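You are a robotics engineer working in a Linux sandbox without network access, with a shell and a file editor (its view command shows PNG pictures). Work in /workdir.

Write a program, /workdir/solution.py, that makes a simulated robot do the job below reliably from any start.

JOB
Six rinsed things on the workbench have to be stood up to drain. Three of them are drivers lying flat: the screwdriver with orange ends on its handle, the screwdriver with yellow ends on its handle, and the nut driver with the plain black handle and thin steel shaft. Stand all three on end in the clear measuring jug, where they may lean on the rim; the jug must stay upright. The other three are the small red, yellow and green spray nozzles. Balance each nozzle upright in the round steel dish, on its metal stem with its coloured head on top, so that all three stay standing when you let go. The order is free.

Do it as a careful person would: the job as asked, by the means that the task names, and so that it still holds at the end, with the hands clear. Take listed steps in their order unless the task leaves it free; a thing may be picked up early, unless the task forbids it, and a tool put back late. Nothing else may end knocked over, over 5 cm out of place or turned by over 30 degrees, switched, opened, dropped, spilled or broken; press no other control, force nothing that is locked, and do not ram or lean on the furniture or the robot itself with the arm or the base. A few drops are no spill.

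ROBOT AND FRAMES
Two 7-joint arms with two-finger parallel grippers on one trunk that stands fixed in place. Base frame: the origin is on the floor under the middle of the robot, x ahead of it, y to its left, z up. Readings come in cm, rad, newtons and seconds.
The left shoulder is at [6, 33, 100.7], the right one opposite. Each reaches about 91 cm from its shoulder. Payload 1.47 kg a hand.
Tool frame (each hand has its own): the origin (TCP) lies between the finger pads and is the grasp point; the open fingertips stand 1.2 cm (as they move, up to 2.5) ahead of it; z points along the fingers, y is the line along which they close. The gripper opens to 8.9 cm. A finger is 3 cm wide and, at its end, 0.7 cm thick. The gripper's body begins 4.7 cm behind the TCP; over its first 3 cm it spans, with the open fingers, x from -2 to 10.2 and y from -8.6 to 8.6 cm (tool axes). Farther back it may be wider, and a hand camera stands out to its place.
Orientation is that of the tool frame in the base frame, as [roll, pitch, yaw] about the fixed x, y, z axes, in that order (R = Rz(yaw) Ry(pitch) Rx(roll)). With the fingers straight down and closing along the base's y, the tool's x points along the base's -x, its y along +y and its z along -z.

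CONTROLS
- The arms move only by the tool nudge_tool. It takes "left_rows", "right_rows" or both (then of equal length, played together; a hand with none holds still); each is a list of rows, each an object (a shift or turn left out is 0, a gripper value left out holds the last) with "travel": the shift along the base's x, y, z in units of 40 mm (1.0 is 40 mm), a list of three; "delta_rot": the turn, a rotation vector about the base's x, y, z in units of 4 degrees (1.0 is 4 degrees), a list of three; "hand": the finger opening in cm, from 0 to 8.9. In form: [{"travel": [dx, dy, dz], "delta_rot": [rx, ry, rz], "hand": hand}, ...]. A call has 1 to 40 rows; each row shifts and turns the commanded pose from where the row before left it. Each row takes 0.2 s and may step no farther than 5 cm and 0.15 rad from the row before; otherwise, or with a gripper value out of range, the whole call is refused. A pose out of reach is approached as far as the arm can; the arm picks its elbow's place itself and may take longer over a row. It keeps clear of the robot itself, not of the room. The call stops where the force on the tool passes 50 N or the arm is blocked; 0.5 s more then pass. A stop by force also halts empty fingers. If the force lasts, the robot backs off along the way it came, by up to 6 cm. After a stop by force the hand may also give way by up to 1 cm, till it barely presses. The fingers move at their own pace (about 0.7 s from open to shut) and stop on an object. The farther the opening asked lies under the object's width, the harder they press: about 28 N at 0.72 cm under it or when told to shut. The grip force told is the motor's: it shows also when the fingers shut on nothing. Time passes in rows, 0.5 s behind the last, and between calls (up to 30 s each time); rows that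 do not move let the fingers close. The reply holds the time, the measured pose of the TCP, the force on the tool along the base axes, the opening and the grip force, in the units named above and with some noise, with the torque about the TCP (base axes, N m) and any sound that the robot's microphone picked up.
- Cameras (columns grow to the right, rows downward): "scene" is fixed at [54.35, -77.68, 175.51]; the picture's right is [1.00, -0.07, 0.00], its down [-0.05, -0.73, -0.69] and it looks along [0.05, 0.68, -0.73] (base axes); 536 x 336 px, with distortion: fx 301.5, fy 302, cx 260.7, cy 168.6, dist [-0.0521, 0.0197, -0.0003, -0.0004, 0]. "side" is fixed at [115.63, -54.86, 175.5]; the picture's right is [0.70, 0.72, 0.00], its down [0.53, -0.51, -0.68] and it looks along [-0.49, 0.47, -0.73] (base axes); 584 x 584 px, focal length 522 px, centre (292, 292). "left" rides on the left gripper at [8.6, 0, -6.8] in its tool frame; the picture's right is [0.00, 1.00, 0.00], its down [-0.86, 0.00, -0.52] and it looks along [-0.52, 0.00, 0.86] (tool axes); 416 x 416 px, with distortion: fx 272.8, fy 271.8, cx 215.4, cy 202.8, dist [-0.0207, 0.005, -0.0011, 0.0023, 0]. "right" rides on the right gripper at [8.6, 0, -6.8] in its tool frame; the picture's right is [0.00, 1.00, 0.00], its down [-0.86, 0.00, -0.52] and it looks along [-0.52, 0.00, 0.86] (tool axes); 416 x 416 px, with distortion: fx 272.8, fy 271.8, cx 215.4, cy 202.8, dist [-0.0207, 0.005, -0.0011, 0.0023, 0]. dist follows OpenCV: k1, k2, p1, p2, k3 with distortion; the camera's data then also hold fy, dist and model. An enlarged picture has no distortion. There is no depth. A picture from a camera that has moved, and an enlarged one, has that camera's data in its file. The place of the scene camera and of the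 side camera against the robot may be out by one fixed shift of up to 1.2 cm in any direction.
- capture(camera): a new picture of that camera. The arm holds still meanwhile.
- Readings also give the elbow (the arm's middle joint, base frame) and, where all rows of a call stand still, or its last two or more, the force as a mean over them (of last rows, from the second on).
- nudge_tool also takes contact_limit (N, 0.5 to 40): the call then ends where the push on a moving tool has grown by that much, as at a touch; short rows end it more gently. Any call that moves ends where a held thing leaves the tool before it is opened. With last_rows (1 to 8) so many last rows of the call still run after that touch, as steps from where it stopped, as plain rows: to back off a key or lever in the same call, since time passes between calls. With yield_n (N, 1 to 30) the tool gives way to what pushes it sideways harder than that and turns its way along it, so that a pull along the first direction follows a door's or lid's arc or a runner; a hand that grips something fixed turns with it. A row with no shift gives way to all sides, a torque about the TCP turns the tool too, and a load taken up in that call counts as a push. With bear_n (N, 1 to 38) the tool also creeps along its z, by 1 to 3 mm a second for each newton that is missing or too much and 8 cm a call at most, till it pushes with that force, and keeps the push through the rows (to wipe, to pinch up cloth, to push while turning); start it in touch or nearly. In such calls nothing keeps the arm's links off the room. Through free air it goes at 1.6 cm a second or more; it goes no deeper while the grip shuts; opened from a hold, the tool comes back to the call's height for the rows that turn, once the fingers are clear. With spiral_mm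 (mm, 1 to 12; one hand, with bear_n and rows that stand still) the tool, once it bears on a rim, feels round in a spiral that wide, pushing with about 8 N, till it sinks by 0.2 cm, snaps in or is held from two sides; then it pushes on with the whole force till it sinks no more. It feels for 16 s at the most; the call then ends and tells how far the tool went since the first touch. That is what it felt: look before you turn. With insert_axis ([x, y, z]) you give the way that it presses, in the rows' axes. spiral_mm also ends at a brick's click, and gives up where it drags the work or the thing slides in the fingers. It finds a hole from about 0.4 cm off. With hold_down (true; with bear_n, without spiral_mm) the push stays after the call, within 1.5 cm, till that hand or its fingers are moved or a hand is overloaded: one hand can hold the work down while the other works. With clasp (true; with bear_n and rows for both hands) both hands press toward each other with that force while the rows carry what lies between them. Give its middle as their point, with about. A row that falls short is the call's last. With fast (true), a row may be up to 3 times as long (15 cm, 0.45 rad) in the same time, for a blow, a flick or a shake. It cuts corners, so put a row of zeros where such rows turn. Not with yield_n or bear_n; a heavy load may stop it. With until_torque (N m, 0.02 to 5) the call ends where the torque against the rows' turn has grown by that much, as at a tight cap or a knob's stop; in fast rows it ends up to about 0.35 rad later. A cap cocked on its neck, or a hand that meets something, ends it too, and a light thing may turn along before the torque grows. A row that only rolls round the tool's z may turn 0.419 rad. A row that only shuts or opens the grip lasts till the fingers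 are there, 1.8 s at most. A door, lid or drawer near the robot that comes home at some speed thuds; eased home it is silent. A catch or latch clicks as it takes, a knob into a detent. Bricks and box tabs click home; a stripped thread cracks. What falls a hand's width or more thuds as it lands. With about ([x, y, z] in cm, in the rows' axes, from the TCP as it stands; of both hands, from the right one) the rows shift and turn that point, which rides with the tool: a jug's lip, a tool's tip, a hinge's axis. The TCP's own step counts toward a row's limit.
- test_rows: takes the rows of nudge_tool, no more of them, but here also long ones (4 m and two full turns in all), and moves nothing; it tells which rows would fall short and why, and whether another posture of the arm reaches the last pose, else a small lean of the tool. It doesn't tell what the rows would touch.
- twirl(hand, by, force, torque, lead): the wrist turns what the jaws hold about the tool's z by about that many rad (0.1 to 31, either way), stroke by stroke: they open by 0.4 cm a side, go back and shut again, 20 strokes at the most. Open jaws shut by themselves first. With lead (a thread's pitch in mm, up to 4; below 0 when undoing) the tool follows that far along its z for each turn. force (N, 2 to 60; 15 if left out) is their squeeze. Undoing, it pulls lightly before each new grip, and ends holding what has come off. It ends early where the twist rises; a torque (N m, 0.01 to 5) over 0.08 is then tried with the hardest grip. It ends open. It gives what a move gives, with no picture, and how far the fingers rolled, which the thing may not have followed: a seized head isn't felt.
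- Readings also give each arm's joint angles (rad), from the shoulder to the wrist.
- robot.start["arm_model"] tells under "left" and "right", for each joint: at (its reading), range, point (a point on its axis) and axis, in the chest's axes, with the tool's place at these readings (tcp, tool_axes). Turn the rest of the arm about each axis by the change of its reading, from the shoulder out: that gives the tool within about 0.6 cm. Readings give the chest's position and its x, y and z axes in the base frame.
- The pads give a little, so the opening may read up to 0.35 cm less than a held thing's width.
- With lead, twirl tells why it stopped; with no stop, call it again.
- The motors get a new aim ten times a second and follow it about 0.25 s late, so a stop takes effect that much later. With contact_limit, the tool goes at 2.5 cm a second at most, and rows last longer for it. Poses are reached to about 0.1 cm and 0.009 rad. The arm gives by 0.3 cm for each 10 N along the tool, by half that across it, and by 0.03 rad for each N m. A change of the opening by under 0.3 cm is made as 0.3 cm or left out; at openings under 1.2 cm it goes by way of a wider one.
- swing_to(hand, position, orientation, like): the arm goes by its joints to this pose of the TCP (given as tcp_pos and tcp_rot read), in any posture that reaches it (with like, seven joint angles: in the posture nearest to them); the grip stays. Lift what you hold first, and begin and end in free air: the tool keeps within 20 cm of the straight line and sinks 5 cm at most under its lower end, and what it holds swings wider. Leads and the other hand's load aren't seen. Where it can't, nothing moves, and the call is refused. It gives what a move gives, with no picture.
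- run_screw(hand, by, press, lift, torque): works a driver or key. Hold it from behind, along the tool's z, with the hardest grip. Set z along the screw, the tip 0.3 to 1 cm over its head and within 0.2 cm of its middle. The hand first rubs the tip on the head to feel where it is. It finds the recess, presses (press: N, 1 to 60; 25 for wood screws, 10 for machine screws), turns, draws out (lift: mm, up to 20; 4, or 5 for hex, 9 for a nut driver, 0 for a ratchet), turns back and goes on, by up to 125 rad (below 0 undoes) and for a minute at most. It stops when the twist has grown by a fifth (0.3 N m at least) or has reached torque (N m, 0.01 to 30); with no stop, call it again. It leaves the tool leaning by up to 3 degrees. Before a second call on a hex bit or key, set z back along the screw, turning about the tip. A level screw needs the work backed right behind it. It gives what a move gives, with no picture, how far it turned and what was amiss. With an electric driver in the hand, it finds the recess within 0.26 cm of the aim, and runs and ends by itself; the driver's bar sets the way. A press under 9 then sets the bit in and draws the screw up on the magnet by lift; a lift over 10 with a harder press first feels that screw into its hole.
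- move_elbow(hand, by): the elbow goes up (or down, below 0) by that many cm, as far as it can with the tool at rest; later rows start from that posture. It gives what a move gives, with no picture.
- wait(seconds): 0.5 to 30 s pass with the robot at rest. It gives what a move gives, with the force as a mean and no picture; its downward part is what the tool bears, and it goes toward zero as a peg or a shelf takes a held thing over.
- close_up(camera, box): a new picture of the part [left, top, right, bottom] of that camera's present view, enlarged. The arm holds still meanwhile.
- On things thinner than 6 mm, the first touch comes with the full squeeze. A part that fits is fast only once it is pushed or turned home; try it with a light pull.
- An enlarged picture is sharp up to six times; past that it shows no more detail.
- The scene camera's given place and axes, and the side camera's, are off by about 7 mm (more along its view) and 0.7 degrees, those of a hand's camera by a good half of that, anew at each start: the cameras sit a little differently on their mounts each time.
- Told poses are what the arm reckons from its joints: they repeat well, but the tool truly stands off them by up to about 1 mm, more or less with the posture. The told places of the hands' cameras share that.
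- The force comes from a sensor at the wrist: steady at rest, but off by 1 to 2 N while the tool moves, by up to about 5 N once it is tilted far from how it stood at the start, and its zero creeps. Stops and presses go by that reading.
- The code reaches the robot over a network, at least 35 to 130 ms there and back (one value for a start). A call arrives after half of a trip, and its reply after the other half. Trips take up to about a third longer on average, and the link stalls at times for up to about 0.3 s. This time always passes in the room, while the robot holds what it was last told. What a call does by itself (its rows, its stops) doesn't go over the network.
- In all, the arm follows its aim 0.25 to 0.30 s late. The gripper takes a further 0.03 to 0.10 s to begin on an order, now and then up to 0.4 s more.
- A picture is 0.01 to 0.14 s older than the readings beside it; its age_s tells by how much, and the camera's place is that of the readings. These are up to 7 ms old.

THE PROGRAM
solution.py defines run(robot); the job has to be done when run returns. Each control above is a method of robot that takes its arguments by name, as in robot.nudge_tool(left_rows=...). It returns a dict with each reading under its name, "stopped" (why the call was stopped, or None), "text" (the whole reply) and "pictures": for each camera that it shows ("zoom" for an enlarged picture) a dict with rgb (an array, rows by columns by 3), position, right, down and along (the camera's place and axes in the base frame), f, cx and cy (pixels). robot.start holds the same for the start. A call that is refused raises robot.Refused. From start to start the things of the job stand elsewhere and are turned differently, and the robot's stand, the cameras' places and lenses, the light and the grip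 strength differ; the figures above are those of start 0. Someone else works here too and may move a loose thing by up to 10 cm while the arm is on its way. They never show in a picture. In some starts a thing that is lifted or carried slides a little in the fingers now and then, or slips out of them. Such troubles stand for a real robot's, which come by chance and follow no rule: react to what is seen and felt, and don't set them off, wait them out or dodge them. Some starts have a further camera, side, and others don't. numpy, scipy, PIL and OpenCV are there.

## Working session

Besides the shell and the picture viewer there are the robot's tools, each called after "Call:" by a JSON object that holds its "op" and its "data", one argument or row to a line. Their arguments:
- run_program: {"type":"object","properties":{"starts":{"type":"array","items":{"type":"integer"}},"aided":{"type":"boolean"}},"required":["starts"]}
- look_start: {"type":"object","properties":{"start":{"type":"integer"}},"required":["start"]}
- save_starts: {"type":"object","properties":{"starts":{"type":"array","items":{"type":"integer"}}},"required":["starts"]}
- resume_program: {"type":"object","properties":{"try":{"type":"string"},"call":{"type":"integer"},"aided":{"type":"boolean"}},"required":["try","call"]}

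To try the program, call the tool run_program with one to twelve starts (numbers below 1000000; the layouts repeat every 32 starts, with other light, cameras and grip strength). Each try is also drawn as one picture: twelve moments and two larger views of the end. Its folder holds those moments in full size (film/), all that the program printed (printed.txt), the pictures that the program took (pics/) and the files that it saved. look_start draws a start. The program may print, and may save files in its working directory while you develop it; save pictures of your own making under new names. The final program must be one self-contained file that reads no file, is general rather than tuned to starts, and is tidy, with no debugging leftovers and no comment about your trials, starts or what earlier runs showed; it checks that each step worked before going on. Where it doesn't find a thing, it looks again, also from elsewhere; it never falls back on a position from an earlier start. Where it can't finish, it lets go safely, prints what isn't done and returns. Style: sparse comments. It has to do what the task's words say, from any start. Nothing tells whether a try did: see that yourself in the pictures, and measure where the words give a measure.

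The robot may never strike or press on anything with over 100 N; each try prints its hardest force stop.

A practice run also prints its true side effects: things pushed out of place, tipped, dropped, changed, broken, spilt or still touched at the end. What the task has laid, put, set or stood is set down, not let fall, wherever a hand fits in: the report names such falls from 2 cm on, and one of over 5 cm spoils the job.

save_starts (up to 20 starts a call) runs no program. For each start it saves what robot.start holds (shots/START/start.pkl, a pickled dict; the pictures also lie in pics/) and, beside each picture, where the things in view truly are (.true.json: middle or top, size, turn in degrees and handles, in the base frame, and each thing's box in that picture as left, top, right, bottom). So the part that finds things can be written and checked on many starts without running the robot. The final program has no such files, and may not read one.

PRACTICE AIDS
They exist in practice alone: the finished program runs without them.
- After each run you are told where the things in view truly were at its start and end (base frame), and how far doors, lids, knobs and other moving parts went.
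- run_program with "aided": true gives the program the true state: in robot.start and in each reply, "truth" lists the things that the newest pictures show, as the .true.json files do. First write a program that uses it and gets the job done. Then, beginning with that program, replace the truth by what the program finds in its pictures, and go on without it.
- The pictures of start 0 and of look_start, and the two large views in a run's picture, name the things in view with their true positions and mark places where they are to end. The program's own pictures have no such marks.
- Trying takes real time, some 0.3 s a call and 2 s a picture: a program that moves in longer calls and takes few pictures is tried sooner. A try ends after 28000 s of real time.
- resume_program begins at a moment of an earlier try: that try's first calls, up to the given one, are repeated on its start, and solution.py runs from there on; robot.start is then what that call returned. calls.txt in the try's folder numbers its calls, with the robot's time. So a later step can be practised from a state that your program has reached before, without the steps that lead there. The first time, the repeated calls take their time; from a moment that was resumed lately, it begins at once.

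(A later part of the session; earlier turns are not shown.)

```bash
cd /workdir/dev; cat kin.py scene.py survey.py offline.py devlog.py
```

```text
import collections
import contextlib
import itertools

import cv2
import numpy as np
from scipy.ndimage import maximum_filter1d
from scipy.spatial.distance import cdist
from scipy.spatial.transform import Rotation, Slerp

UP = np.array([0.0, 0.0, 1.0])


def unit(v):
    return v / np.linalg.norm(v, axis=-1, keepdims=True)


def turn(axis, degrees):
    return cv2.Rodrigues(np.asarray(axis, float) * np.radians(degrees))[0]


def rotvec(R):
    return Rotation.from_matrix(R).as_rotvec()


def heading(degrees):
    angle = np.radians(degrees)
    return np.stack([np.cos(angle), np.sin(angle), np.zeros_like(angle)], -1)


def sloping(yaw, slope):
    slope = np.radians(slope)[..., None]
    return np.cos(slope) * heading(yaw) - np.sin(slope) * UP


def bearing(v):
    return np.degrees(np.arctan2(v[1], v[0]))


def apart(a, b):
    return np.abs((a - b + 180) % 360 - 180)


def level(v):
    return v * [1, 1, 0]


def distance(a, b):
    """How far apart two places are, seen from above."""
    return np.linalg.norm(a[:2] - b[:2])


def align(a, b):
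    """The shortest turn that takes direction a to direction b."""
    axis = np.cross(a, b)
    size = np.linalg.norm(axis)
    return turn(axis / size, np.degrees(np.arctan2(size, a @ b))) if size > 1e-6 else np.eye(3)


def tilted(azimuth, tilt):
    """Fingers down, tilted toward azimuth, with the camera on that side."""
    return turn(UP, azimuth) @ turn([0, -1, 0], tilt) @ np.diag([1.0, -1.0, -1.0])


def strain(q):
    """How awkward a posture is: the wrist twisted far or straight, the elbow swung out."""
    twist = np.interp(abs(q[6]), [2.6, 3.0], [0, 1]) + np.interp(abs(q[4]), [1.7, 2.6], [0, 1.5])
    return twist + np.interp(q[5], [0.0, 0.35], [1, 0]) + abs(q[2])


class Kin:
    def __init__(self, start, name):
        model = start['arm_model'][name]
        chest, axes = np.array(start['chest position']), np.array(start['chest axes'])
        self.at = np.array(model['at'])
        self.low, self.high = np.array(model['range']).T
        self.points = chest + np.array(model['point']) @ axes
        self.axes = unit(np.array(model['axis']) @ axes)
        self.tcp = chest + np.array(model['tcp']) @ axes
        self.tool = Rotation.from_matrix((np.array(model['tool_axes']) @ axes).T).as_matrix()
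        self.shoulder = self.points[0]

    def forward(self, q):
        R, t = np.eye(3), np.zeros(3)
        points, axes = np.empty((7, 3)), np.empty((7, 3))
        for i in range(7):
            points[i], axes[i] = R @ self.points[i] + t, R @ self.axes[i]
            step = cv2.Rodrigues(axes[i] * (q[i] - self.at[i]))[0]
            R, t = step @ R, step @ (t - points[i]) + points[i]
        return R @ self.tcp + t, R @ self.tool, points, axes

    def solve(self, p, R, near=None):
        """Elbow-up joint angles for a tool pose, or None when it is out of comfortable reach."""
        wrist = p - 24.7 * R[:, 2] - self.shoulder
        if np.linalg.norm(wrist) > 72:
            return None
        rest = np.array([np.radians(bearing(wrist)) * np.sign(self.axes[0, 2]), 0.2, 0, 1.5, 0, 0.8, 0])
        weight = 0.01 * np.array([1.5, 0.1, 1.5, 0.1, 1.0, 0.1, 0.1])
        if near is not None:
            return self.descend(p, R, near, near, weight)
        roll = rotvec(self.forward(rest)[1].T @ R)[2] * np.sign(self.axes[6] @ self.tool[:, 2])
        rolls = [roll] if abs(roll) < 2.2 else [-2.6, 2.6]
        found = [self.descend(p, R, np.r_[rest[:6], r], rest, weight) for r in rolls]
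        return min((q for q in found if q is not None), default=None,
                   key=lambda q: np.linalg.norm(weight * (q - rest)))

    def descend(self, p, R, q, rest, weight):
        low, high = self.low + 0.2, self.high - 0.2
        low[3], high[3], low[6], high[6] = 0.65, 2.6, low[6] - 0.08, high[6] + 0.08
        for _ in range(60):
            at, now, points, axes = self.forward(q)
            miss = np.r_[(p - at) / 20, rotvec(R @ now.T)]
            over = np.clip(q, low, high) - q
            J = np.vstack([np.cross(axes, at - points).T / 20, axes.T])
            step = np.linalg.solve(J.T @ J + np.diag(weight ** 2 + (over != 0) * 0.1 + 2e-4),
                                   J.T @ miss + weight ** 2 * (rest - q) + 0.1 * over)
            q = q + step * min(1.0, 0.4 / (np.abs(step).max() + 1e-9))
            if np.abs(step).max() < 2e-3:
                break
        inside = np.all(np.abs(np.clip(q, low, high) - q) < 0.05)
        return q if inside and np.linalg.norm(miss) < 0.01 else None
from find import *
# ---
def finger_reach(opening):
    return np.sqrt(5.5 ** 2 - (opening / 2 - 0.9) ** 2) - 2.99


def hand_balls(opening):
    """Balls (x, y, z, radius) that outline the hand and wrist in the tool frame."""
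    tip, half = finger_reach(opening), opening / 2
    profile = [(0, 0), (0.75, 0), (0, 1.2), (1.4, 1.3), (0, 2.5), (1.4, 2.5), (1.4, 3.8)]
    balls = [(x, half + y, tip - back, 0) for x in (-1.5, -0.5, 0.5, 1.5) for y, back in profile]
    balls += [(0, *at, 1.5) for at in np.linspace((half + 0.6, tip - 4.4), (4.3 + 0.34 * opening, -5), 4)]
    balls += [(0, y, z, radius) for z, radius in ((-6.4, 2.4), (-9, 3.0), (-12, 3.5), (-15, 3.9)) for y in (0, 3)]
    balls += [(x, 0, z, 1.9) for x, z in ((9.4, -7.8), (9.2, -9.2), (7, -10.5), (4.5, -12), (-4.2, -9), (-4.2, -11))]
    balls += [(0, 0, -19, 4.5), (0, 0, -24.7, 5.0)]
    balls = np.array(balls, float)
    return np.r_[balls, balls[balls[:, 1] > 0] * [1, -1, 1, 1]]


def thing_balls(name, origin, axis):
    """Balls that outline a driver from its neck or a nozzle from its head; axis points to the end it stands on."""
    if name in NOZZLES:
        return np.c_[origin + np.array([[0], [1.2], [2.0]]) * axis, [1.2, 0.55, 0.45]]
    butt, tip = DRIVERS[name]
    back, ahead = np.linspace(1.0, butt - 1.4, 7), np.linspace(0.5, tip - 0.4, 14)
    radii = np.r_[handle_radius(back), np.where((name == 'nut driver') & (ahead > 9.5), 0.6, 0.35)]
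    return np.c_[origin + np.r_[-back, ahead][:, None] * axis, radii]


def spacing(balls, others):
    gaps = cdist(balls[..., :3].reshape(-1, 3), others[:, :3]) - others[:, 3]
    return (gaps.min(1).reshape(balls.shape[:-1]) - balls[..., 3]).min(-1)


def carried(balls, p, R):
    """Tool-frame balls in the base frame, for one pose or an array of poses."""
    centres = balls[:, :3] @ np.swapaxes(R, -1, -2) + np.asarray(p)[..., None, :]
    return np.concatenate([centres, np.broadcast_to(balls[:, 3:], centres[..., :1].shape)], -1)


class Scene:
    """What is known of the bench; things holds each driver and nozzle as (origin, axis)."""

    def __init__(self, bench):
        self.bench, self.jug, self.dish, self.things = bench, None, None, {}

    def balls(self, name):
        return thing_balls(name, *self.things[name])

    def ground(self, point):
        inside = self.dish is not None and np.linalg.norm(point[:2] - self.dish) < DISH_RADIUS - 0.5
        return self.bench.top + DISH_FLOOR * inside

    def things_gap(self, balls, skip=()):
        others = [self.balls(name) for name in self.things if name not in skip]
        return spacing(balls, np.concatenate(others)) if others else np.full(balls.shape[:-2], 50.0)

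    def gap(self, balls, skip=()):
        """The least clearance of the balls; the flat tops of bench and dish count fourfold."""
        points, radii = balls[..., :3], balls[..., 3]
        height, depth = points[..., 2] - self.bench.top, self.bench.depth(points)
        gaps = [np.maximum(4 * (height - radii), -depth - radii), WASHER_DEPTH - depth - radii,
                np.max([PARTS_DEPTH - depth, height - PARTS_HEIGHT, 5 - points @ self.bench.across], 0) - radii]
        if self.jug is not None and 'jug' not in skip:
            handle = heading(self.jug[2])[:2]
            for offset, radius in ((0, 6.1), (-5.5, 1.8), (7.3, 1.3), (9.0, 1.3)):
                out = np.linalg.norm(points[..., :2] - self.jug[:2] - offset * handle, axis=-1) - radius
                up = height - JUG_HEIGHT + 0.7 * (offset > 0)
                gaps.append(np.hypot(np.maximum(out, 0), np.maximum(up, 0)) + np.minimum(np.maximum(out, up), 0) - radii)
        if self.dish is not None:
            out = np.linalg.norm(points[..., :2] - self.dish, axis=-1)
            wall = np.abs(out - np.interp(height, [DISH_FLOOR, DISH_HEIGHT], [6.5, 7.2])) - 0.35
            gaps.append(np.hypot(np.maximum(wall, 0), np.maximum(height - DISH_HEIGHT, 0)) - radii)
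            gaps.append(np.where(out < 6.5, 4 * (height - DISH_FLOOR - radii), 50))
        return np.minimum(np.min(gaps, 0).min(-1), self.things_gap(balls, skip))
from plan import *
# ---
FIRST_GUESS_TOP = 86.0
SURE = {'orange screwdriver': 0.6, 'yellow screwdriver': 0.6, 'nut driver': 0.85, 'jug': 0.6, 'dish': 0.5}
VESSELS = {'jug': (find_jug, JUG_HEIGHT, DRIVERS), 'dish': (find_dish, DISH_FLOOR, NOZZLES)}
EVERYTHING = (*VESSELS, *DRIVERS, *NOZZLES)
NEAR_SWEEP = [(11, across) for across in (0, 25, 50, -25, -50)], 46
WIDE_SWEEP = [(16, across) for across in (12, 37, 62, 80, -12, -37, -62, -80)], 36


def crossing(sights):
    """The point nearest to several (eye, ray) sights, and how far they miss it."""
    across = [np.eye(3) - np.outer(ray, ray) for _, ray in sights]
    point = np.linalg.solve(sum(across), sum(a @ eye for a, (eye, _) in zip(across, sights)))
    return point, max(np.linalg.norm(a @ (point - eye)) for a, (eye, _) in zip(across, sights))


class Survey:
    """Finds things with the hand cameras; hints holds where each was last seen, done what has been stood up."""

    def __init__(self, robot):
        readings = dict(robot.start)
        self.arms = [Arm(robot, name, readings) for name in ('left', 'right')]
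        self.scene, self.hints, self.done = None, {}, set()

    def other(self, arm):
        return self.arms[arm is self.arms[0]]

    def by_reach(self, point):
        return sorted(self.arms, key=lambda arm: distance(point, arm.shoulder))

    def go(self, arm, q):
        if np.abs(arm.reading('joint angles') - q).max() > 0.01:
            arm.travel(self.scene, q, self.other(arm))

    def park(self, arm):
        if not arm.is_at(*arm.forward(arm.home)[:2]):
            self.go(arm, arm.home)

    def look_around(self, arm, enough):
        """Takes pictures from above the robot's own place till enough(pictures) gives something."""
        views, found = [], None
        for spot in (None, (30, 24, -30, 35), (20, 50, 70, 45), (25, 35, 0, 20)):
            if found is None:
                x, y, azimuth, tilt = spot or np.zeros(4)
                arm.swing(arm.solve(np.array([x, y * arm.side, 128.0]), tilted(azimuth * arm.side, tilt)) if spot else arm.home)
                views.append(arm.look())
                found = enough(views)
        if len(views) > 1:
            arm.swing(arm.home)
        return found

    def find_bench(self):
        views = []
        for arm in self.arms:
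            arm.grip(OPEN)
            mount = self.look_around(arm, lambda seen: fit_mount(seen[-1]))
            arm.mount = arm.mount if mount is None else mount
            note('mount', mount)  # dev
            views.append(arm.look())
        bench = fit_edge(views, FIRST_GUESS_TOP)
        for arm in self.arms:
            bench = bench or self.look_around(arm, lambda seen: fit_edge(seen, FIRST_GUESS_TOP))
        if bench is None:
            raise Trouble('the bench was not found')
        return bench, views

    def prepare(self):
        tag('prepare')  # dev
        bench, first = self.find_bench()
        scene = self.scene = Scene(bench)
        views = self.sweep(*NEAR_SWEEP)
        pairs = [(a, b) for a, b in itertools.combinations(views, 2) if a.mount is b.mount and 12 < distance(a.eye, b.eye) < 36]
        top, quality = max(filter(None, (fit_top(a, b, bench, 4) for a, b in pairs)), key=lambda fit: fit[1], default=(0, 0))
        note('top', top, quality)  # dev
        if quality > 0.2:
            scene.bench = fit_edge(first + views, top) or bench
        self.record(views)
        # A standing nozzle, seen from two sides, tells the top's height more exactly than the grain does.
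        for name in NOZZLES:
            heads = self.sight_heads(self.hints[name], NOZZLES)[0] if name in self.hints else {}
            tops = [head[2] - HEAD_HEIGHT for head in heads.values() if -0.9 < head[2] - HEAD_HEIGHT - scene.bench.top < 1.3]
            if tops:
                scene.bench = fit_edge(first + views, np.median(tops) + 0.1) or scene.bench
                break
        note('bench', scene.bench.top, scene.bench.front, bearing(scene.bench.inward))  # dev
        self.record(views)

    def look_down(self, point, height, aside=0.0, arms=None):
        """A picture of the point from that far above it, or from as near to there as an arm gets."""
        bench = self.scene.bench
        for back, arm in itertools.product(range(0, 25, 4), arms or self.by_reach(point)):
            out = unit(level(point - arm.shoulder))
            eye = point + height * UP + aside * bench.across - back * out
            for azimuth in (bearing(bench.inward), bearing(out)):
                R = tilted(azimuth, 20 + np.degrees(np.arctan2((point - eye) @ heading(azimuth), height)))
                q = arm.solve(eye - R @ LENS, R)
                if q is not None and self.scene.gap(arm.body(q, hand_balls(OPEN))) > 1.5:
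                    self.park(self.other(arm))
                    self.go(arm, q)
                    arm.grip(OPEN)
                    return arm.look()
        return None

    def sweep(self, stations, height):
        points = [self.scene.bench.point(*station) for station in stations]
        views = [self.look_down(point, height, arms=self.by_reach(point)[:1]) for point in points]
        return [view for view in views if view is not None]

    def sight_vessel(self, view, name):
        """The vessel's pose and its score; one that still fits where it was counts for more."""
        find, known = VESSELS[name][0], getattr(self.scene, name)
        pose, quality = find(view, self.scene.bench)
        if known is not None and view.sees(self.hints.get(name, view.eye)):
            same, fit = find(view, self.scene.bench, known)
            if fit > 0.75 * quality:
                return same, 1.5 * fit
        return pose, quality

    def record(self, views, names=EVERYTHING, sought=None):
        """Enters the sought thing, and what is new or has moved, into the scene; returns the names of what is surely seen."""
        scene, bench, best = self.scene, self.scene.bench, {}
        names = [name for name in names if name not in self.done]
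        for view in views:
            found = find_drivers(view, bench, [name for name in names if name in DRIVERS])
            found.update({name: self.sight_vessel(view, name) for name in VESSELS if name in names})
            for name, (pose, quality) in found.items():
                if pose is not None and quality > best.get(name, (None, 0))[1]:
                    best[name] = pose, quality
        note('saw', {name[:3]: (pose.round(1).tolist(), round(float(q), 2)) for name, (pose, q) in best.items()})  # dev
        sure = {name for name, (_, quality) in best.items() if quality > SURE[name]}
        for name, (pose, quality) in best.items():
            place = np.r_[pose[:2], bench.top + (VESSELS[name][1] if name in VESSELS else AXIS_HEIGHT)]
            if name in sure and name in DRIVERS:
                scene.things[name] = place, heading(pose[2])
            elif name in sure:
                self.move_vessel(name, pose, name == sought)
            if name in sure or quality > 0.75 * SURE[name] and name not in self.hints:
                self.hints[name] = place
        for name in NOZZLES:
            heads = [head for view in views if name in names for head in self.heads(view, name)]
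            if heads:
                place = min(heads, key=lambda head: head[0])[1]
                if name not in scene.things or distance(place, scene.things[name][0]) > 1.5:
                    self.hints[name] = place
                    scene.things[name] = place, -UP
                    note('saw', name, place, len(heads))  # dev
        return sure

    def move_vessel(self, name, pose, exact):
        """Enters the place of the jug or the dish; what stands in it goes along."""
        scene, before = self.scene, getattr(self.scene, name)
        moved = before is not None and distance(pose, before) > 1.0
        if exact or moved or before is None:
            setattr(scene, name, pose)
        for thing in self.done.intersection(VESSELS[name][2]) if moved else ():
            self.hints[thing] = scene.things[thing][0] + np.r_[pose[:2] - before[:2], 0]
            scene.things[thing] = self.hints[thing], scene.things[thing][1]

    def heads(self, view, name):
        """The places of blobs that could be this nozzle, as (doubt, place, ray)."""
        scene, heads = self.scene, []
        for ray, implied in find_heads(view, name):
            place = view.eye + ray * (scene.bench.top + HEAD_HEIGHT - view.eye[2]) / min(ray[2], -0.1)
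            if scene.ground(place + ray * DISH_FLOOR / ray[2]) > scene.bench.top:
                place = place + ray * DISH_FLOOR / ray[2]
            size = implied / np.linalg.norm(place - view.eye)
            if name == 'yellow nozzle' and 'yellow screwdriver' in scene.things:
                handle = scene.balls('yellow screwdriver')[:7, :3]
                if np.linalg.norm(np.cross(handle - view.eye, ray), axis=1).min() < 1.8:
                    continue
            if 0.7 < size < 1.7 and -2 < scene.bench.depth(place) < PARTS_DEPTH + 1.5:
                heads.append((abs(size - 0.95) + 0.3 * (1 + ray[2]) + ramp(scene.bench.depth(place), 23, 26), place, ray))
        return heads

    def nearby(self, point):
        return [name for name in EVERYTHING if name not in self.hints or distance(self.hints[name], point) < 32]

    def locate(self, name):
        """Measures a thing from above, searching the bench if it isn't where it was last seen."""
        tag('locate', name)  # dev
        for sweep in (None, NEAR_SWEEP, WIDE_SWEEP):
            if sweep:
                self.hints.pop(name, None)
                self.scene.things.pop(name, None)
                self.record(self.sweep(*sweep))
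            for _ in range(3):
                if name not in self.hints:
                    break
                hint = self.hints[name]
                if name in self.measure_nozzles(hint, [name]) if name in NOZZLES else self.measure(name, hint):
                    return
                if distance(self.hints[name], hint) < 1:
                    break
        raise Lost(f'the {name} was not found')

    def measure(self, name, hint):
        view = self.look_down(hint, 30 if name == 'jug' else 37)
        if view is None or name not in self.record([view], self.nearby(hint), name) or distance(self.hints[name], hint) > 5:
            return False
        if name == 'jug':
            self.count_standing(view)
        return True

    def count_standing(self, view):
        """Enters which drivers stand in the jug."""
        scene = self.scene
        for name in DRIVERS:
            stand, quality = find_standing(view, scene.bench, scene.jug, name)
            known, butt = scene.things.get(name), DRIVERS[name][0]
            expected = name in self.done and distance(stand[0] - butt * stand[1], known[0] - butt * known[1]) < 2
            note('stands', name, dev_centre(name, stand), quality, expected)  # dev
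            if quality > (0.55 if expected else 0.7):
                self.done.add(name)
                scene.things[name] = known if expected else stand
                self.hints[name] = scene.things[name][0]
            else:
                self.done.discard(name)

    def sight_heads(self, point, names):
        """The heads of nozzles near the point, measured from two sides, and the two pictures."""
        scene, arm, heads = self.scene, self.by_reach(point)[0], {}
        views = [self.look_down(point, 26, aside * arm.side, [arm]) for aside in (-7, 7)]
        if None in views:
            return heads, views
        self.record(views[1:], [name for name in self.nearby(point) if name not in DRIVERS])
        for name in names:
            options = []
            for first, second in itertools.product(*(self.heads(view, name) for view in views)):
                head, miss = crossing([(views[0].eye, first[2]), (views[1].eye, second[2])])
                note('head', name, head, miss)  # dev
                if miss < 0.3 and 0.1 < head[2] - scene.ground(head) < 3.8 and distance(head, point) < 9:
                    options.append((first[0] + second[0], head))
            if options:
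                heads[name] = min(options, key=lambda option: option[0])[1]
        return heads, views

    def measure_nozzles(self, point, names):
        """Enters the nozzles near the point into the scene; returns the names of those it could measure."""
        scene, (heads, views) = self.scene, self.sight_heads(point, names)
        self.done.difference_update(names)
        for name, head in heads.items():
            ground = scene.ground(head)
            height = min(HEAD_HEIGHT, LYING_HEIGHT, UPTURNED_HEIGHT, key=lambda height: abs(head[2] - ground - height))
            axis = UP * np.sign(LYING_HEIGHT - height)
            if height == LYING_HEIGHT:
                yaw, slope = find_stem(views, name, head)
                note('stem', yaw, slope)  # dev
                axis = sloping(yaw, LYING_SLOPE * (slope > (3 if ground > scene.bench.top else 10)))
            self.hints[name] = np.r_[head[:2], ground + height]
            scene.things[name] = self.hints[name], axis
            note('nozzle', name, head[2] - ground, axis)  # dev
            if height == HEAD_HEIGHT and ground > scene.bench.top:
                self.done.add(name)
        return list(heads)

    def inspect(self, vessel):
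        """Measures the jug or the dish, and what stands in it."""
        self.locate(vessel)
        if vessel == 'dish' and self.done.intersection(NOZZLES):
            tag('inspect dish')  # dev
            self.measure_nozzles(self.hints['dish'] + HEAD_HEIGHT * UP, self.done.intersection(NOZZLES))
import sys,pickle,json,glob,time,builtins
from job import *
import job,arm,survey,plan
np.set_printoptions(precision=2, suppress=True, linewidth=170)
for m in (job,arm,survey,plan):
    m.note=lambda *a:None; m.tag=lambda *a:None
NAMES={'cross screwdriver':'orange screwdriver','flat screwdriver':'yellow screwdriver','nut driver':'nut driver'}
class Fake:
    def __init__(s,start): s.start=start
def load(s):
    d=pickle.load(open(f'/workdir/shots/{s}/start.pkl','rb'))
    T={}
    for f in glob.glob(f'/workdir/shots/{s}/pics/*.true.json'):
        for t in json.load(open(f)) if isinstance(json.load(open(f)),list) else json.load(open(f))['things']: T[(t['name'],tuple(t['centre']))]=t
    J=Job(Fake(d)); 
    facing=-45 if s==2 else 0
    inward=heading(facing)
    nz=iter(NOZZLES); things={}
    for t in T.values():
        c=np.array(t['centre'])
        if t['name'] in NAMES:
            n=NAMES[t['name']]; ax=heading(t['yaw']); things[n]=(np.r_[c[:2],87.55]-ax*(DRIVERS[n][1]-DRIVERS[n][0])/2,ax)
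        elif 'nozzle' in t['name']: things[next(nz)]=(np.r_[c[:2],88.52],-UP)
        elif 'jug' in t['name']: jug=np.r_[c[:2]-1.45*heading(t['yaw'])[:2],t['yaw']]
        else: dish=c[:2]
    fronts={}
    for ss,dd in FR.items(): pass
    J.scene=Scene(Bench(86,facing,FR.get(s,58))); J.scene.jug=jug; J.scene.dish=dish; J.scene.things=things
    J.hints={'jug':np.r_[jug[:2],100.5],'dish':np.r_[dish,87.4]}
    return J
FR={0:63,1:53,4:53,8:53,9:53,11:63,14:53,15:53,19:53,21:53,26:63,29:53}
if __name__=='__main__':
  for s in map(int,sys.argv[1:]) if sys.argv[1:] else range(32):
    J=load(s); t0=time.time(); sc=J.scene
    c,left=J.order(list(DRIVERS))
    print('==',s,'%.0fs'%(time.time()-t0),end='')
    for name in left:
        pl=J.plan(name,HARD)
        if pl is None: print('  ',name[:3],'NO PLAN',end=''); sc.things.pop(name); continue
        c,a,g,pk,goal=pl
        held=in_tool(sc.things[name],g.p,g.R)
        w=J.other(a)
        busy=np.concatenate([a.body(q,a.balls()) for q in np.linspace(pk.q,goal.q,5)])
        q=watch_goal(sc,w,np.r_[busy,carried(a.balls(),goal.p,goal.R)],goal.R)
        eye=None if q is None else (lambda p,R:p+R@LENS)(*w.forward(q)[:2])
        sc.things[name]=in_base(held,goal.p,goal.R); J.done.add(name)
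        print('  ',name[:3],a.name[0],'%.1f p%.0f r%.0f o%.1f'%(pk.cost,np.degrees(np.arcsin(held[1][2])),np.degrees(np.arcsin(g.R[2,1])),g.opening),'| %.1f l%.0f J%s'%(goal.cost,bearing(goal.away),goal.q[4:].round(1)),'NOWATCH' if q is None else '',end='')
    out=[]
    for name in NOZZLES:
        pl=J.plan(name)
        if pl is None: out.append('NO PLAN'); continue
        c,a,g,pk,goal=pl
        sc.things[name]=in_base(in_tool(sc.things[name],g.p,g.R),goal.p,goal.R); J.done.add(name)
        out.append('%s %.1f %.1f'%(a.name[0],pk.cost,goal.cost))
    print(' N',*out,'%.0fs'%(time.time()-t0),flush=True)
import pickle
np.set_printoptions(precision=2, suppress=True, linewidth=200)
DEV = dict(t=0, n=0, seen={}, pics=[], tag='')
def note(*a):
    open('log.txt', 'a').write('%6.1f #%d ' % (DEV['t'], DEV['n']) + ' '.join(str(round(x, 2) if isinstance(x, float) else x) for x in a) + '\n')
DEVNAME = {'orange screwdriver': 'cross screwdriver', 'yellow screwdriver': 'flat screwdriver', 'nut driver': 'nut driver'}
def truth_log(arm, reply):
    DEV.setdefault('arms', {})[arm.name] = arm
    for t in reply.get('truth') or []:
        if not any(w in t['name'] for w in ('driver', 'jug', 'dish', 'nozzle')): continue
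        c = np.array(t['centre'])
        if any(a.load and t['name'] == DEVNAME.get(a.load, 'spray nozzle') and np.linalg.norm(c - a.pose()[0]) < (12 if a.load in DRIVERS else 4) for a in DEV['arms'].values()):
            a = [a for a in DEV['arms'].values() if a.load][0]; p, R = a.pose()
            note('   HELD', t['name'], R.T @ (c - p), 'tilt', t['tilt']); continue
        key = (t['name'], tuple(c))
        if key not in DEV['seen']:
            DEV['seen'][key] = 1; note('   TRUE', t['name'], c, t['yaw'], t['tilt'])
def trace(arm, control, arguments, reply):
    DEV['t'] = reply['time']; DEV['n'] += 1
    if control != 'wait' or arm.load:
        note(' ', arm.name[0], control[:5], arm.reading('tcp_pos'), 'w', arm.reading('grip_width'), 'g', arm.reading('gripper_force'), 'F', arm.reading('contact_force'), 'T', np.round(100 * arm.reading('torque'), 1), reply['stopped'] or '', [l for l in reply['text'].split('\n') if 'sound' in l or 'heard' in l] or '')
    if control == 'swing_to' and np.abs(arm.reading('joint angles') - arguments['like']).max() > 0.15:
        note('   POSTURE', arm.reading('joint angles'), 'like', np.array(arguments['like']))
    truth_log(arm, reply)
def keep(arm, picture, reply):
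    DEV['n'] += 1
    DEV['pics'].append(dict(n=DEV['n'], tag=DEV['tag'], hand=arm.name, pic=picture, mount=arm.mount, pose=arm.pose(), w=arm.opening, truth=reply.get('truth')))
    truth_log(arm, reply)
def tag(*a):
    DEV['tag'] = ' '.join(map(str, a)); note('==', *a)
def dump():
    pickle.dump(DEV['pics'], open('views.pkl', 'wb'))
def dev_centre(name, held):
    return held[0] + held[1] * ((DRIVERS[name][1] - DRIVERS[name][0]) / 2 if name in DRIVERS else 0.97)
def dev_held(arm, pose):
    DEV['pics'][-1].update(holder=pose, held=arm.held, load=arm.load)
```

```bash
cd /workdir/dev; cat view.py find.py
```

```text
from kin import *
# ---
LENS = np.array([8.6, 0.0, -6.8])
LENS_AXES = np.array([[0, 1, 0], [-0.8557, 0, -0.5175], [-0.5175, 0, 0.8557]])
HUES = {'red': (-8, 13), 'orange': (19, 13), 'yellow': (52, 17), 'green': (142, 35)}
BENCH_TINT = np.float32([1.02, 1.05, 0.93])
FINGER_EDGES = [[(1.35, 5.23, 0.2), (1.35, 5.23, 0.8)], [(1.35, 5.08, 1.17), (1.35, 4.67, 1.17)],
                [(1.0, 4.42, 1.1), (-1.0, 4.42, 1.1)], [(-1.5, 4.42, 0.5), (-1.5, 4.42, -0.3)]]


def climb(score, start, span, steps=9, rounds=4):
    """Grid search that narrows around its best point; score rates an array of candidates."""
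    best, span = np.array(start, float), np.array(span, float)
    for _ in range(rounds):
        cube = np.stack(np.meshgrid(*[np.linspace(-1, 1, steps)] * len(best)), -1).reshape(-1, len(best))
        values = score(best + span * cube)
        best, span = best + span * cube[values.argmax()], span * 2.5 / (steps - 1)
        steps = min(steps, 7)
    return best, values.max()


def ramp(value, low, high):
    return np.clip((value - low) / (high - low), 0, 1)


def blur(layer, sigma):
    return cv2.GaussianBlur(layer, (0, 0), sigma)


class View:
    """One picture and its camera; mount corrects the camera's place (cm, own axes) and its roll."""

    def __init__(self, picture, mount=(0.0, 0.0, 0.0, 0.0)):
        self.rgb, self.mount = np.asarray(picture['rgb'], np.float32), mount
        told = Rotation.from_matrix([picture['right'], picture['down'], picture['along']]).as_matrix()
        self.eye = np.array(picture['position'], float) + np.array(mount[:3]) @ told
        self.axes = turn(UP, mount[3]) @ told
        self.f = np.array([picture['f'], picture.get('fy', picture['f'])], float)
        self.centre = np.array([picture['cx'], picture['cy']]) - 0.5
        self.dist = np.array(picture.get('dist', np.zeros(5)), float)
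        self.grey = blur(self.rgb.mean(-1), 0.6)
        dark = self.rgb[self.grey <= np.percentile(self.grey, 40)].mean(0) + 1
        self.dark = dark.mean()
        unclipped = 1 - 0.6 * ramp(self.rgb.max(-1, keepdims=True), 200, 255)
        self.even = self.rgb * (BENCH_TINT * self.dark / dark) ** unclipped

    def colour(self, name, lit=1.0):
        """How much each pixel looks like that paint, from 0 to 1; a lower lit takes in shaded parts."""
        hue, vivid, value = np.moveaxis(cv2.cvtColor(self.even, cv2.COLOR_RGB2HSV), -1, 0)
        middle, width = HUES[name.split()[0]]
        off = np.abs((hue - middle + 180) % 360 - 180)
        return ramp(width - off, -3, 3) * ramp(vivid, 0.1, 0.3) * ramp(vivid * value / self.dark, 0.3 * lit, lit)

    def sees(self, points):
        """Whether the points lie in the picture, clear of the open fingers."""
        slopes = self.slopes(points)
        pixels, side, low = self.pixels(slopes), np.abs(slopes[..., 0]), slopes[..., 1]
        inside = np.all((pixels >= 1) & (pixels <= np.array(self.grey.shape[::-1]) - 2), -1)
        return inside & (low < 0.62) & ((low < 0.16) | (side < 0.34))

    def rays(self, pixels):
        slopes = cv2.undistortPoints((np.reshape(pixels, (-1, 1, 2)) - self.centre) / self.f, np.eye(3), self.dist)
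        return unit(np.c_[slopes[:, 0], np.ones(len(slopes))] @ self.axes)

    def slopes(self, points):
        local = (points - self.eye) @ self.axes.T
        return local[..., :2] / np.maximum(local[..., 2:], 1e-3)

    def pixels(self, slopes):
        x, y = np.moveaxis(np.clip(slopes, -1.5, 1.5), -1, 0)
        k1, k2, p1, p2, k3 = self.dist
        r2 = x * x + y * y
        gain = 1 + r2 * (k1 + r2 * (k2 + r2 * k3))
        bent = np.stack([x * gain + 2 * p1 * x * y + p2 * (r2 + 2 * x * x),
                         y * gain + p1 * (r2 + 2 * y * y) + 2 * p2 * x * y], -1)
        return (bent * self.f + self.centre).astype(np.float32)

    def read(self, layer, pixels):
        flat = pixels.reshape(-1, 2)
        rows = np.pad(flat, ((0, -len(flat) % 512), (0, 0))).reshape(-1, 512, 2)
        values = cv2.remap(layer, rows, None, cv2.INTER_LINEAR, borderMode=cv2.BORDER_REPLICATE)
        return values.reshape(-1, *layer.shape[2:])[:len(flat)].reshape(*pixels.shape[:-1], *layer.shape[2:])

    def at(self, layer, points):
        return self.read(layer, self.pixels(self.slopes(points)))


def fit_mount(view):
    """The camera's mounting error from the outline of the open fingers, or None on a dark ground."""
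    sides = np.repeat([1, -1], len(FINGER_EDGES))
    points = np.array([np.linspace(a, b, 5) * [1, side, 1] for side in (1, -1) for a, b in FINGER_EDGES])
    points = (points - LENS) @ LENS_AXES.T
    along = unit(np.diff((points[..., :2] / points[..., 2:])[:, ::4], axis=1))
    out = 0.006 * sides[:, None, None] * along[..., ::-1] * [-1, 1]

    def both_sides(mounts, reach=1.0):
        local = points - mounts[:, None, None, :3]
        slopes = local[..., :2] / local[..., 2:]
        slopes = slopes + np.radians(mounts[:, None, None, 3:]) * slopes[..., ::-1] * [-1, 1]
        return [view.read(view.grey, view.pixels(slopes + way * reach * out)) for way in (1, -1)]

    def contrast(mounts):
        outside, inside = both_sides(mounts)
        return ((outside - inside) / (outside + 60)).mean((1, 2))

    shift, _ = climb(lambda c: contrast(np.c_[c, np.zeros(len(c))]), np.zeros(3), [1.1, 1.1, 1.9], 21, 2)
    mount, _ = climb(contrast, np.r_[shift, 0], [0.05, 0.05, 0.15, 0.8], 7)
    outside, inside = both_sides(mount[None], 1.7)
    return mount if (outside > 1.5 * inside).mean() > 0.9 else None
from view import *
# ---
# The washer, and on the left its loose parts, stand this far behind the bench's front edge.
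WASHER_DEPTH, PARTS_DEPTH, PARTS_HEIGHT = 29.0, 25.0, 3.5


class Bench:
    """The top's height and its front edge: inward is the edge's normal, front its distance."""

    def __init__(self, top, facing, front):
        self.top, self.front = top, front
        self.inward, self.across = heading(facing), heading(facing + 90)

    def depth(self, points):
        return points @ self.inward - self.front

    def point(self, depth, across, height=0.0):
        return (np.multiply.outer(self.front + np.asarray(depth), self.inward)
                + np.multiply.outer(across, self.across) + (self.top + height) * UP)


def fit_edge(views, top):
    """The line nearest the robot where the bright floor meets the dark top."""
    along = np.arange(-70, 70.1, 3.5)[:, None]

    def step(lines, gaps):
        inward, total = heading(lines[:, :1]), 0
        points = inward * lines[:, 1, None, None] + heading(lines[:, :1] + 90) * along + top * UP
        for view in views:
            ratios = [view.at(view.grey, points - gap * inward) / (view.at(view.grey, points + gap * inward) + 5)
                      for gap in gaps]
            total += (ramp(np.min(ratios, 0), 1.1, 2.6) * view.sees(points)).sum(1)
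        return total

    lines = np.stack(np.meshgrid(np.arange(-90, 90.1, 1.5), np.arange(25, 90.1, 1.0)), -1).reshape(-1, 2)
    line = lines[step(lines, (1.5, 4.0)).argmax()]
    line, support = climb(lambda c: step(c, (0.3, 1.0)), line, [2.5, 2.5], 21, 3)
    return Bench(top, *line) if support > 5 else None


def fit_top(first, second, bench, reach):
    """The height at which the top's grain matches in two views."""
    depth, across = np.meshgrid(np.arange(-1, 23, 0.15), np.arange(-90, 90, 0.15), indexing='ij')
    plane = bench.point(depth, across)
    plane = plane[:, (first.sees(plane) & second.sees(plane)).mean(0) > 0.5]
    if plane.shape[1] < 60:
        return None

    def grain(view, rise):
        flat = np.log(view.at(view.grey, plane + rise * UP) + 5)
        fine = blur(flat, 1.0) - blur(flat, 4.0)
        return fine / np.sqrt(blur(fine * fine, 6.0) + 1e-5) * (blur(flat, 4.0) < np.log(2.2 * view.dark + 5))

    def match(rises):
        return np.array([np.mean(grain(first, rise) * grain(second, rise)) for rise in rises[:, 0]])

    rise, quality = climb(match, [0.0], [reach], int(8 * reach) + 1, 3)
    return bench.top + rise[0], quality


def placed(poses, shape, height):
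    """The (along, across) points of a shape for each pose (x, y, yaw), at one height."""
    shape = np.asarray(shape, float)
    along, across = heading(poses[:, 2:3]), heading(poses[:, 2:3] + 90)
    origin = np.c_[poses[:, :2], np.full(len(poses), height)][:, None]
    return origin + along * shape[:, :1] + across * shape[:, 1:]


def grid(along, across):
    return np.array([(a, b) for a in along for b in across], float)


def spots(view, bench, height, step, deepest=25):
    """Places over the bench's front strip that the view shows."""
    middle = view.eye @ bench.across
    points = bench.point(*np.meshgrid(np.arange(0, deepest, step), middle + np.arange(-45, 45, step)), height)
    return points[view.sees(points)]


JUG_HEIGHT, JUG_RADIUS, JUG_FLOOR = 14.5, 5.85, 0.85
DISH_HEIGHT, DISH_RADIUS, DISH_FLOOR = 4.2, 7.5, 1.4


def jug_rim(angles):
    """The rim's radius by the angle from the handle; the spout lies opposite."""
    return JUG_RADIUS + 1.2 * np.exp(-np.abs((angles % 360 - 180) / 19) ** 1.6)


def find_jug(view, bench, near=None):
    """The jug's axis and the bearing of its handle as (x, y, yaw), near a pose if given, and how well it fits."""
    height = bench.top + JUG_HEIGHT

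    def stands_out(middle, *sides):
        # Clear plastic looks lighter than the bench and darker than the floor.
        low, high = np.minimum(*sides), np.maximum(*sides)
        return np.where(low > 3 * view.dark, low - middle, middle - high) / (0.15 * view.dark + 0.05 * middle)

    def rim(poses, angles, radii):
        rings = (placed(poses, (radii + off)[:, None] * heading(angles)[:, :2], height) for off in (0, -0.45, 0.45))
        return np.clip(stands_out(*(view.at(view.grey, ring) for ring in rings)), -0.3, 1).mean(1)

    def whole(poses):
        angles = np.arange(0, 360, 6.0)
        inner, outer = (view.at(view.grey, placed(poses, grid([7.2, 7.7, 8.2, 8.7], [-off, off]), height - 1)) + 5
                        for off in (0.6, 1.45))
        edges = np.abs(np.log(inner / outer)).reshape(len(poses), -1, 2).min(2)
        return rim(poses, angles, jug_rim(angles)) + 0.2 * np.tanh(edges / 0.2).mean(1)

    if near is not None:
        return climb(whole, near, [0.9, 0.9, 8], 11, 3)
    seeds = spots(view, bench, JUG_HEIGHT, 0.25) * [1, 1, 0]
    if not len(seeds):
        return None, 0
    seeds = seeds[np.argsort(-rim(seeds, np.arange(0, 360, 20.0), np.full(18, JUG_RADIUS)))[:40]]
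    poses = (seeds[:, None] + np.arange(0, 360, 6)[:, None] * UP).reshape(-1, 3)
    return climb(whole, poses[whole(poses).argmax()], [0.4, 0.4, 8], 7, 3)


def find_dish(view, bench, near=None):
    """The dish's middle as (x, y), near a place if given, and how well it fits."""
    def score(places, count=48):
        poses, ring = np.c_[places[:, :2], np.zeros(len(places))], heading(np.arange(count) * 360 / count)[:, :2]
        inner, outer = (view.at(view.grey, placed(poses, radius * ring, bench.top + DISH_HEIGHT)) + 5
                        for radius in (DISH_RADIUS - 0.25, DISH_RADIUS + 0.3))
        floor = view.at(view.grey, placed(poses, 4.5 * ring[::4], bench.top + DISH_FLOOR))
        return np.tanh(1.5 * np.abs(np.log(inner / outer))).mean(1) * ramp(floor / view.dark, 1.2, 2.2).mean(1)

    if near is not None:
        return climb(score, near, [0.9, 0.9], 11, 3)
    seeds = spots(view, bench, DISH_HEIGHT, 0.35)
    if not len(seeds):
        return None, 0
    return climb(score, seeds[score(seeds, 24).argmax(), :2], [0.5, 0.5], 9, 3)


# Lengths from the neck to the handle's end and to the tip.
DRIVERS = {'orange screwdriver': (10.35, 10.0), 'yellow screwdriver': (10.7, 10.7), 'nut driver': (10.45, 12.45)}
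NOZZLES = ('red nozzle', 'yellow nozzle', 'green nozzle')
AXIS_HEIGHT = 1.55


def handle_radius(behind_neck):
    return np.interp(behind_neck, [0, 3, 6, 9], [1.3, 1.3, 1.65, 1.7])


def find_drivers(view, bench, kinds, near=None):
    """For each kind, the best fitting lying driver (near a pose, if given) as (neck x, neck y, yaw to the tip), and its score."""
    paint = {kind: blur(view.colour(kind), 0.7) for kind in DRIVERS if kind != 'nut driver'}
    painted = np.maximum(*paint.values())
    smooth = np.log(blur(view.even, 1.2) + 5)
    purple = (smooth[..., 0] + smooth[..., 2]) / 2 - smooth[..., 1]

    def look(layer, poses, along, across, radius=0.0):
        shape = grid(along, across)
        bulge = np.sqrt(np.maximum(radius ** 2 - shape[:, 1:] ** 2, 0))
        points = placed(poses, shape, bench.top + AXIS_HEIGHT) + bulge * UP
        return view.at(layer, points).reshape(len(poses), len(along), -1)

    def steel(poses, along, gap=0.75, full=0.9):
        left, middle, right = np.moveaxis(look(view.grey, poses, along, [-gap, 0, gap]), -1, 0)
        bright = np.maximum(middle - np.maximum(left, right), 0)
        dim = np.maximum(np.minimum(left, right) - middle, 0) / 2
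        on_bench = np.minimum(left, right) < 2.2 * view.dark
        return np.tanh(np.where(on_bench, bright, dim) / (full * view.dark)).mean(1)

    def score(kind, poses):
        butt, tip = DRIVERS[kind]
        shaft = np.linspace(0.2, tip - (2.9 if kind == 'nut driver' else 1.7), 20)
        shaft = (steel(poses, shaft) + steel(poses, shaft + 0.1, full=3.0)) / 1.5
        if kind != 'nut driver':
            colour = paint[kind]
            ends = (look(colour, poses, [-2.2, -1.3, -0.45], [-1.0, 0, 1.0], 1.3).mean((1, 2))
                    + look(colour, poses, [0.7 - butt, 1.4 - butt], [-1.2, 1.2], 1.5).mean((1, 2))) / 2
            around = (look(colour, poses, [2.1 - butt, -5.5, -2.75], [-0.7, 0.7], 1.3).mean((1, 2))
                      + look(colour, poses, [-0.35 - butt, 0.35], [-0.7, 0.7]).mean((1, 2)) / 2
                      + look(colour, poses, [-1.3], [-1.7, 1.7]).mean((1, 2)) / 2)
            return 0.7 * (ends - around) + 0.4 * shaft
        handle = np.linspace(-9.0, -1.0, 9)
        tint = look(purple, poses, handle, [-2.3, -0.7, 0, 0.7, 2.3]) @ [-1 / 2, 1 / 3, 1 / 3, 1 / 3, -1 / 2]
        light = look(view.grey, poses, handle, [-0.7, 0, 0.7], 1.5) / view.dark
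        socket = steel(poses, np.linspace(tip - 2.4, tip - 0.2, 8), 1.1)
        neck = steel(poses, [0.25, 0.6, 1.0], 0.55, 1.5) - steel(poses, [-0.3, -0.8, -1.4, -2.0], 0.55, 1.5)
        beyond = steel(poses, [tip + 0.4, tip + 0.9, tip + 1.5], 1.1, 2.0)
        spot = look(view.grey, poses, [-10.15, -9.5, -8.8], [-0.6, -0.3, 0, 0.3, 0.6], 1.3).min(-1)
        hole = ramp(np.minimum(spot[:, 0], spot[:, 2]) / (spot[:, 1] + 3), 1.0, 2.0)
        return (0.4 * shaft + 0.1 * socket + 0.3 * neck - 0.2 * beyond + 0.2 * hole + 0.3 * np.clip(tint / 0.04, -1, 1).mean(1)
                - ramp(light, 2.6, 3.8).mean((1, 2)) - ramp(steel(poses, handle, 1.1, 2.0), 0.25, 1.25)
                - 2 * look(painted, poses, [-9.5, -2, -1, tip - 1.5, tip + 0.8], [-0.9, 0.9], 1.3).mean((1, 2)))

    def refine(kind, pose):
        def moved(moves):
            yaw = pose[2] + moves[:, 2]
            pivot = pose + (3 + moves[:, :1]) * heading(pose[2]) + moves[:, 1:2] * heading(pose[2] + 90)
            return np.c_[(pivot - 3 * heading(yaw))[:, :2], yaw]

        move, quality = climb(lambda moves: score(kind, moved(moves)), np.zeros(3), [1.6, 0.4, 4], 11, 4)
        return moved(move[None])[0], quality

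    def fan(strength, count):
        best = seeds[np.argsort(-view.at(strength, seeds))[:count]] * [1, 1, 0]
        return (best[:, None] + np.arange(0, 360, 4)[:, None] * UP).reshape(-1, 3)

    def guesses(kind):
        if kind == 'nut driver':
            ridge = cv2.morphologyEx(view.grey, cv2.MORPH_TOPHAT, np.ones((2 * int(view.f[0] / 80) + 1,) * 2))
            poses = fan(ridge / (view.grey - ridge + view.dark), 2500)
            poses = poses[np.argsort(-steel(poses, np.linspace(-2.5, 2.5, 5)))[:5000]]
            return poses - 3.0 * heading(poses[:, 2])
        poses = fan(blur(paint[kind], view.f[0] / 100), 900)
        rough = look(paint[kind], poses, [0, -4.0, -8.2], [-0.9, 0.9], 1.3).mean(2) @ [1, -1, 1]
        poses = poses[np.argsort(-rough)[:3000]]
        return poses + 1.3 * heading(poses[:, 2])

    if near is not None:
        return {kind: refine(kind, near) for kind in kinds}
    seeds = spots(view, bench, AXIS_HEIGHT, 0.25)
    found = {}
    for kind in kinds if len(seeds) else ():
        poses, (butt, tip) = guesses(kind), DRIVERS[kind]
        pose, quality = refine(kind, poses[score(kind, poses).argmax()])
        if view.sees(placed(pose[None], grid([1 - butt, 0, tip - 1], [0]), bench.top + AXIS_HEIGHT)).all():
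            found[kind] = pose, quality
    return found


def changes(first, second):
    """Where two pictures from one place differ, from 0 to 1."""
    ratio = np.log(blur(first.rgb, 0.7) + 0.3 * first.dark) - np.log(blur(second.rgb, 0.7) + 0.3 * first.dark)
    return np.tanh(np.abs(ratio - np.median(ratio, (0, 1))).max(-1) / 0.3).astype(np.float32)


def outline_fit(view, changed, kind, necks, axes):
    """How well drivers at these poses match the changed part of a picture."""
    tip, sides = DRIVERS[kind][1], unit(np.cross(axes, necks - view.eye))

    def mean(along, across=(0,)):
        shape = grid(along, across)
        return view.at(changed, necks[:, None] + shape[:, :1] * axes[:, None] + shape[:, 1:] * sides[:, None]).mean(1)

    shaft, handle = np.linspace(0.6, tip - 0.4, 14), [-0.4, -1.2, -2.0]
    return (0.6 * (mean(shaft) - mean(shaft, [-1.0, 1.0]))
            + 0.25 * (mean(handle, [-0.8, 0.8]) - mean(handle, [-1.9, 1.9]) / 2 - mean([0.5, 1.0], [-0.9, 0.9]) / 2)
            + 0.15 * (mean([tip - 0.9, tip - 0.4]) - mean([tip + 0.4, tip + 0.9])))


def fit_held(views, poses, kind, held):
    """A driver's (neck, axis) in the tool frame, from two pictures between which only the hand moved."""
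    changed, (neck, axis) = changes(*views), held
    grip = neck - axis * neck[0] / axis[0]

    def shifted(moves):
        angle, slide, sink = np.radians(moves[:, :1]), moves[:, 1:2], moves[:, 2:]
        axes = np.cos(angle) * axis + np.sin(angle) * np.cross([0, 1, 0], axis)
        return grip + ((neck - grip) @ axis + slide) * axes + sink * np.cross([0, 1, 0], axes), axes

    def score(moves):
        necks, axes = shifted(moves)
        return np.mean([outline_fit(views[0], changed, kind, p + necks @ R.T, axes @ R.T) for p, R in poses], 0)

    moves = np.array(list(itertools.product(np.arange(-80, 80.1, 1.25), np.arange(-4, 5.1, 1.0), (-0.8, 0, 0.8))))
    move, quality = climb(score, moves[score(moves).argmax()], [4, 1, 0.8], 9, 3)
    necks, axes = shifted(move[None])
    return (necks[0], axes[0]), quality


def leaning(jug, floor, kind, stands):
    """Necks and axes of drivers in the jug, given as (foot x, foot y from its middle, bearing of the rest on the rim)."""
    tip = DRIVERS[kind][1]
    feet = np.c_[jug[:2] + stands[:, :2], np.full(len(stands), floor)]
    room = jug_rim(stands[:, 2:] - jug[2]) - 0.15 - handle_radius(14.4 - tip)
    axes = unit(feet - np.r_[jug[:2], floor + JUG_HEIGHT - JUG_FLOOR] - room * heading(stands[:, 2]))
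    return feet - tip * axes, axes


def find_standing(view, bench, jug, kind):
    """The best fitting (neck, axis) of a driver that stands in the jug, seen from above, and its score."""
    paint = {name: blur(view.colour(name), 0.7) for name in DRIVERS if name != 'nut driver'}
    smooth = np.log(blur(view.even, 1.0) + 5)
    (butt, tip), angles = DRIVERS[kind], np.radians(np.arange(-100, 101, 20))[:, None]

    def score(stands):
        necks, axes = (part[:, None] for part in leaning(jug, bench.top + JUG_FLOOR, kind, stands))
        end = necks - (butt - 1.4) * axes
        side = unit(np.cross(axes, end - view.eye))
        round_end = np.sin(angles) * side + np.cos(angles) * np.cross(side, unit(end - view.eye))
        behind = np.repeat([1.2, 3.0, 4.5, 6.0], 2)[:, None]
        flanks, out = necks - behind * axes, np.resize([1, -1], (8, 1)) * side
        inner, outer = (np.concatenate([end + (1.65 + off) * round_end, flanks + (handle_radius(behind) + off) * out], 1)
                        for off in (-0.3, 0.3))
        step = view.at(smooth, inner) - view.at(smooth, outer)
        edge = np.tanh(np.abs(step).max(-1) / 0.2).mean(1)
        left, middle, right = (view.at(view.grey, necks + np.linspace(tip - 6, tip - 1.2, 7)[:, None] * axes + off * side) + 5
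                               for off in (-0.75, 0, 0.75))
        shaft = np.tanh(np.log(np.minimum(left, right) / middle).clip(0) / 0.25).mean(1)
        if kind in paint:
            colour = view.at(paint[kind], inner) - view.at(paint[kind], outer)
            return 0.25 * edge + 0.1 * shaft + 0.55 * colour[:, :11].mean(1) + 0.15 * colour[:, 11:13].mean(1)
        tint = np.clip(step @ [0.5, -1, 0.5] / 0.04, -1, 1).mean(1)
        body = view.at(view.grey, inner)
        rough = np.abs(np.log(body / np.median(body, 1, keepdims=True))).mean(1)
        return (0.5 * edge + 0.3 * shaft + 0.5 * tint - 0.5 * rough - ramp(body / view.dark, 2.6, 3.8).mean(1)
                - view.at(np.maximum(*paint.values()), inner).mean(1))

    steps = np.arange(-4.5, 4.6, 0.75)
    stands = np.array([stand for stand in itertools.product(steps, steps, range(0, 360, 4)) if np.hypot(*stand[:2]) < 4.6])
    stand, quality = climb(score, stands[score(stands).argmax()], [0.8, 0.8, 6], 7, 3)
    necks, axes = leaning(jug, bench.top + JUG_FLOOR, kind, stand[None])
    return (necks[0], axes[0]), quality


# The height of a nozzle head's middle when the nozzle stands, lies, or rests on its head.
HEAD_HEIGHT, LYING_HEIGHT, UPTURNED_HEIGHT = 2.52, 1.15, 0.5
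# A lying nozzle slopes down to its foot, unless it is balanced level on its head's side.
HEAD_RADIUS, LYING_SLOPE = 1.1, 17


def find_heads(view, colour):
    """Blobs of a nozzle head's colour: the ray to each and the distance its size implies."""
    bright, shaded = (np.uint8(blur(view.colour(colour, lit), 0.7) > 0.45) for lit in (1.0, 0.55))
    mask = shaded & cv2.dilate(bright, np.ones((11, 11)))
    # Glare, or the nozzle's own stem, can cut a head's patch into pieces.
    masks = (cv2.morphologyEx(mask, cv2.MORPH_CLOSE, cv2.getStructuringElement(cv2.MORPH_ELLIPSE, (size, size))) for size in (3, 21))
    heads = []
    for outline in sum((cv2.findContours(mask, cv2.RETR_EXTERNAL, cv2.CHAIN_APPROX_NONE)[0] for mask in masks), ()):
        hull = cv2.convexHull(outline)
        if cv2.contourArea(hull) < 30 or cv2.contourArea(outline) < 0.3 * cv2.contourArea(hull):
            continue
        rays = view.rays(hull[:, 0].astype(float))
        facing = unit(rays.mean(0))
        frame = unit(np.cross(facing, view.axes[1]))
        frame = np.array([frame, np.cross(facing, frame)])
        flat = np.float32(1000 * (rays @ frame.T) / (rays @ facing)[:, None])
        moments, sides = cv2.moments(flat), sorted(cv2.minAreaRect(flat)[1])
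        ray = unit(facing + np.array([moments['m10'], moments['m01']]) / moments['m00'] / 1000 @ frame)
        radius = np.sqrt(moments['m00'] / np.pi) / 1000
        if sides[1] < 2.2 * sides[0] and view.sees(view.eye + 10 * (ray + 0.9 * radius * np.r_[frame, -frame])).all():
            heads.append((ray, HEAD_RADIUS / radius))
    return heads


def find_stem(views, colour, head):
    """The yaw and the slope from a lying nozzle's head to the foot of its stem."""
    def match(view, paint, axes, weight):
        ray = unit(head - view.eye)
        out = heading(np.arange(0, 360, 7.5)) @ align(UP, ray).T
        along = np.sum(axes * out, -1, keepdims=True)
        outline = head + 0.85 * unit(out - along * axes) + 0.33 * np.tanh(8 * along) * axes + 0.25 * out
        edge = (view.at(paint, outline - 0.15 * out) - view.at(paint, outline + 0.15 * out)).mean(1)
        stem, side = head + np.linspace(1.2, 2.2, 7)[:, None] * axes, unit(np.cross(axes, ray))
        light = np.log([[view.at(view.grey, stem + way * off * side) + 5 for off in (0.15, 0.28, 0.4, 0.8)] for way in (1, -1)])
        stands_out = np.abs(light[:, 3:] - light[:, :3]).max(1).min(0) - np.abs(light[0, 3] - light[1, 3]) / 2
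        return edge + weight * (np.tanh(stands_out / 0.5) * (1 - view.at(paint, stem))).mean(1)

    def both(angles, weight):
        return sum(match(*seen, sloping(angles[:, :1], angles[:, 1:]), weight) for seen in zip(views, paints))

    paints = [blur(view.colour(colour, 0.55), 0.7) for view in views]
    angles, _ = climb(lambda angles: both(angles, 1.0), [0, 12], [180, 5], 41, 1)
    find_stem.curve = both(np.c_[angles[0] + np.arange(0, 360, 9), np.full(40, 14)], 1.0)  # dev
    return climb(lambda angles: both(angles, 0.15), angles, [15, 20], 21, 2)[0]
```

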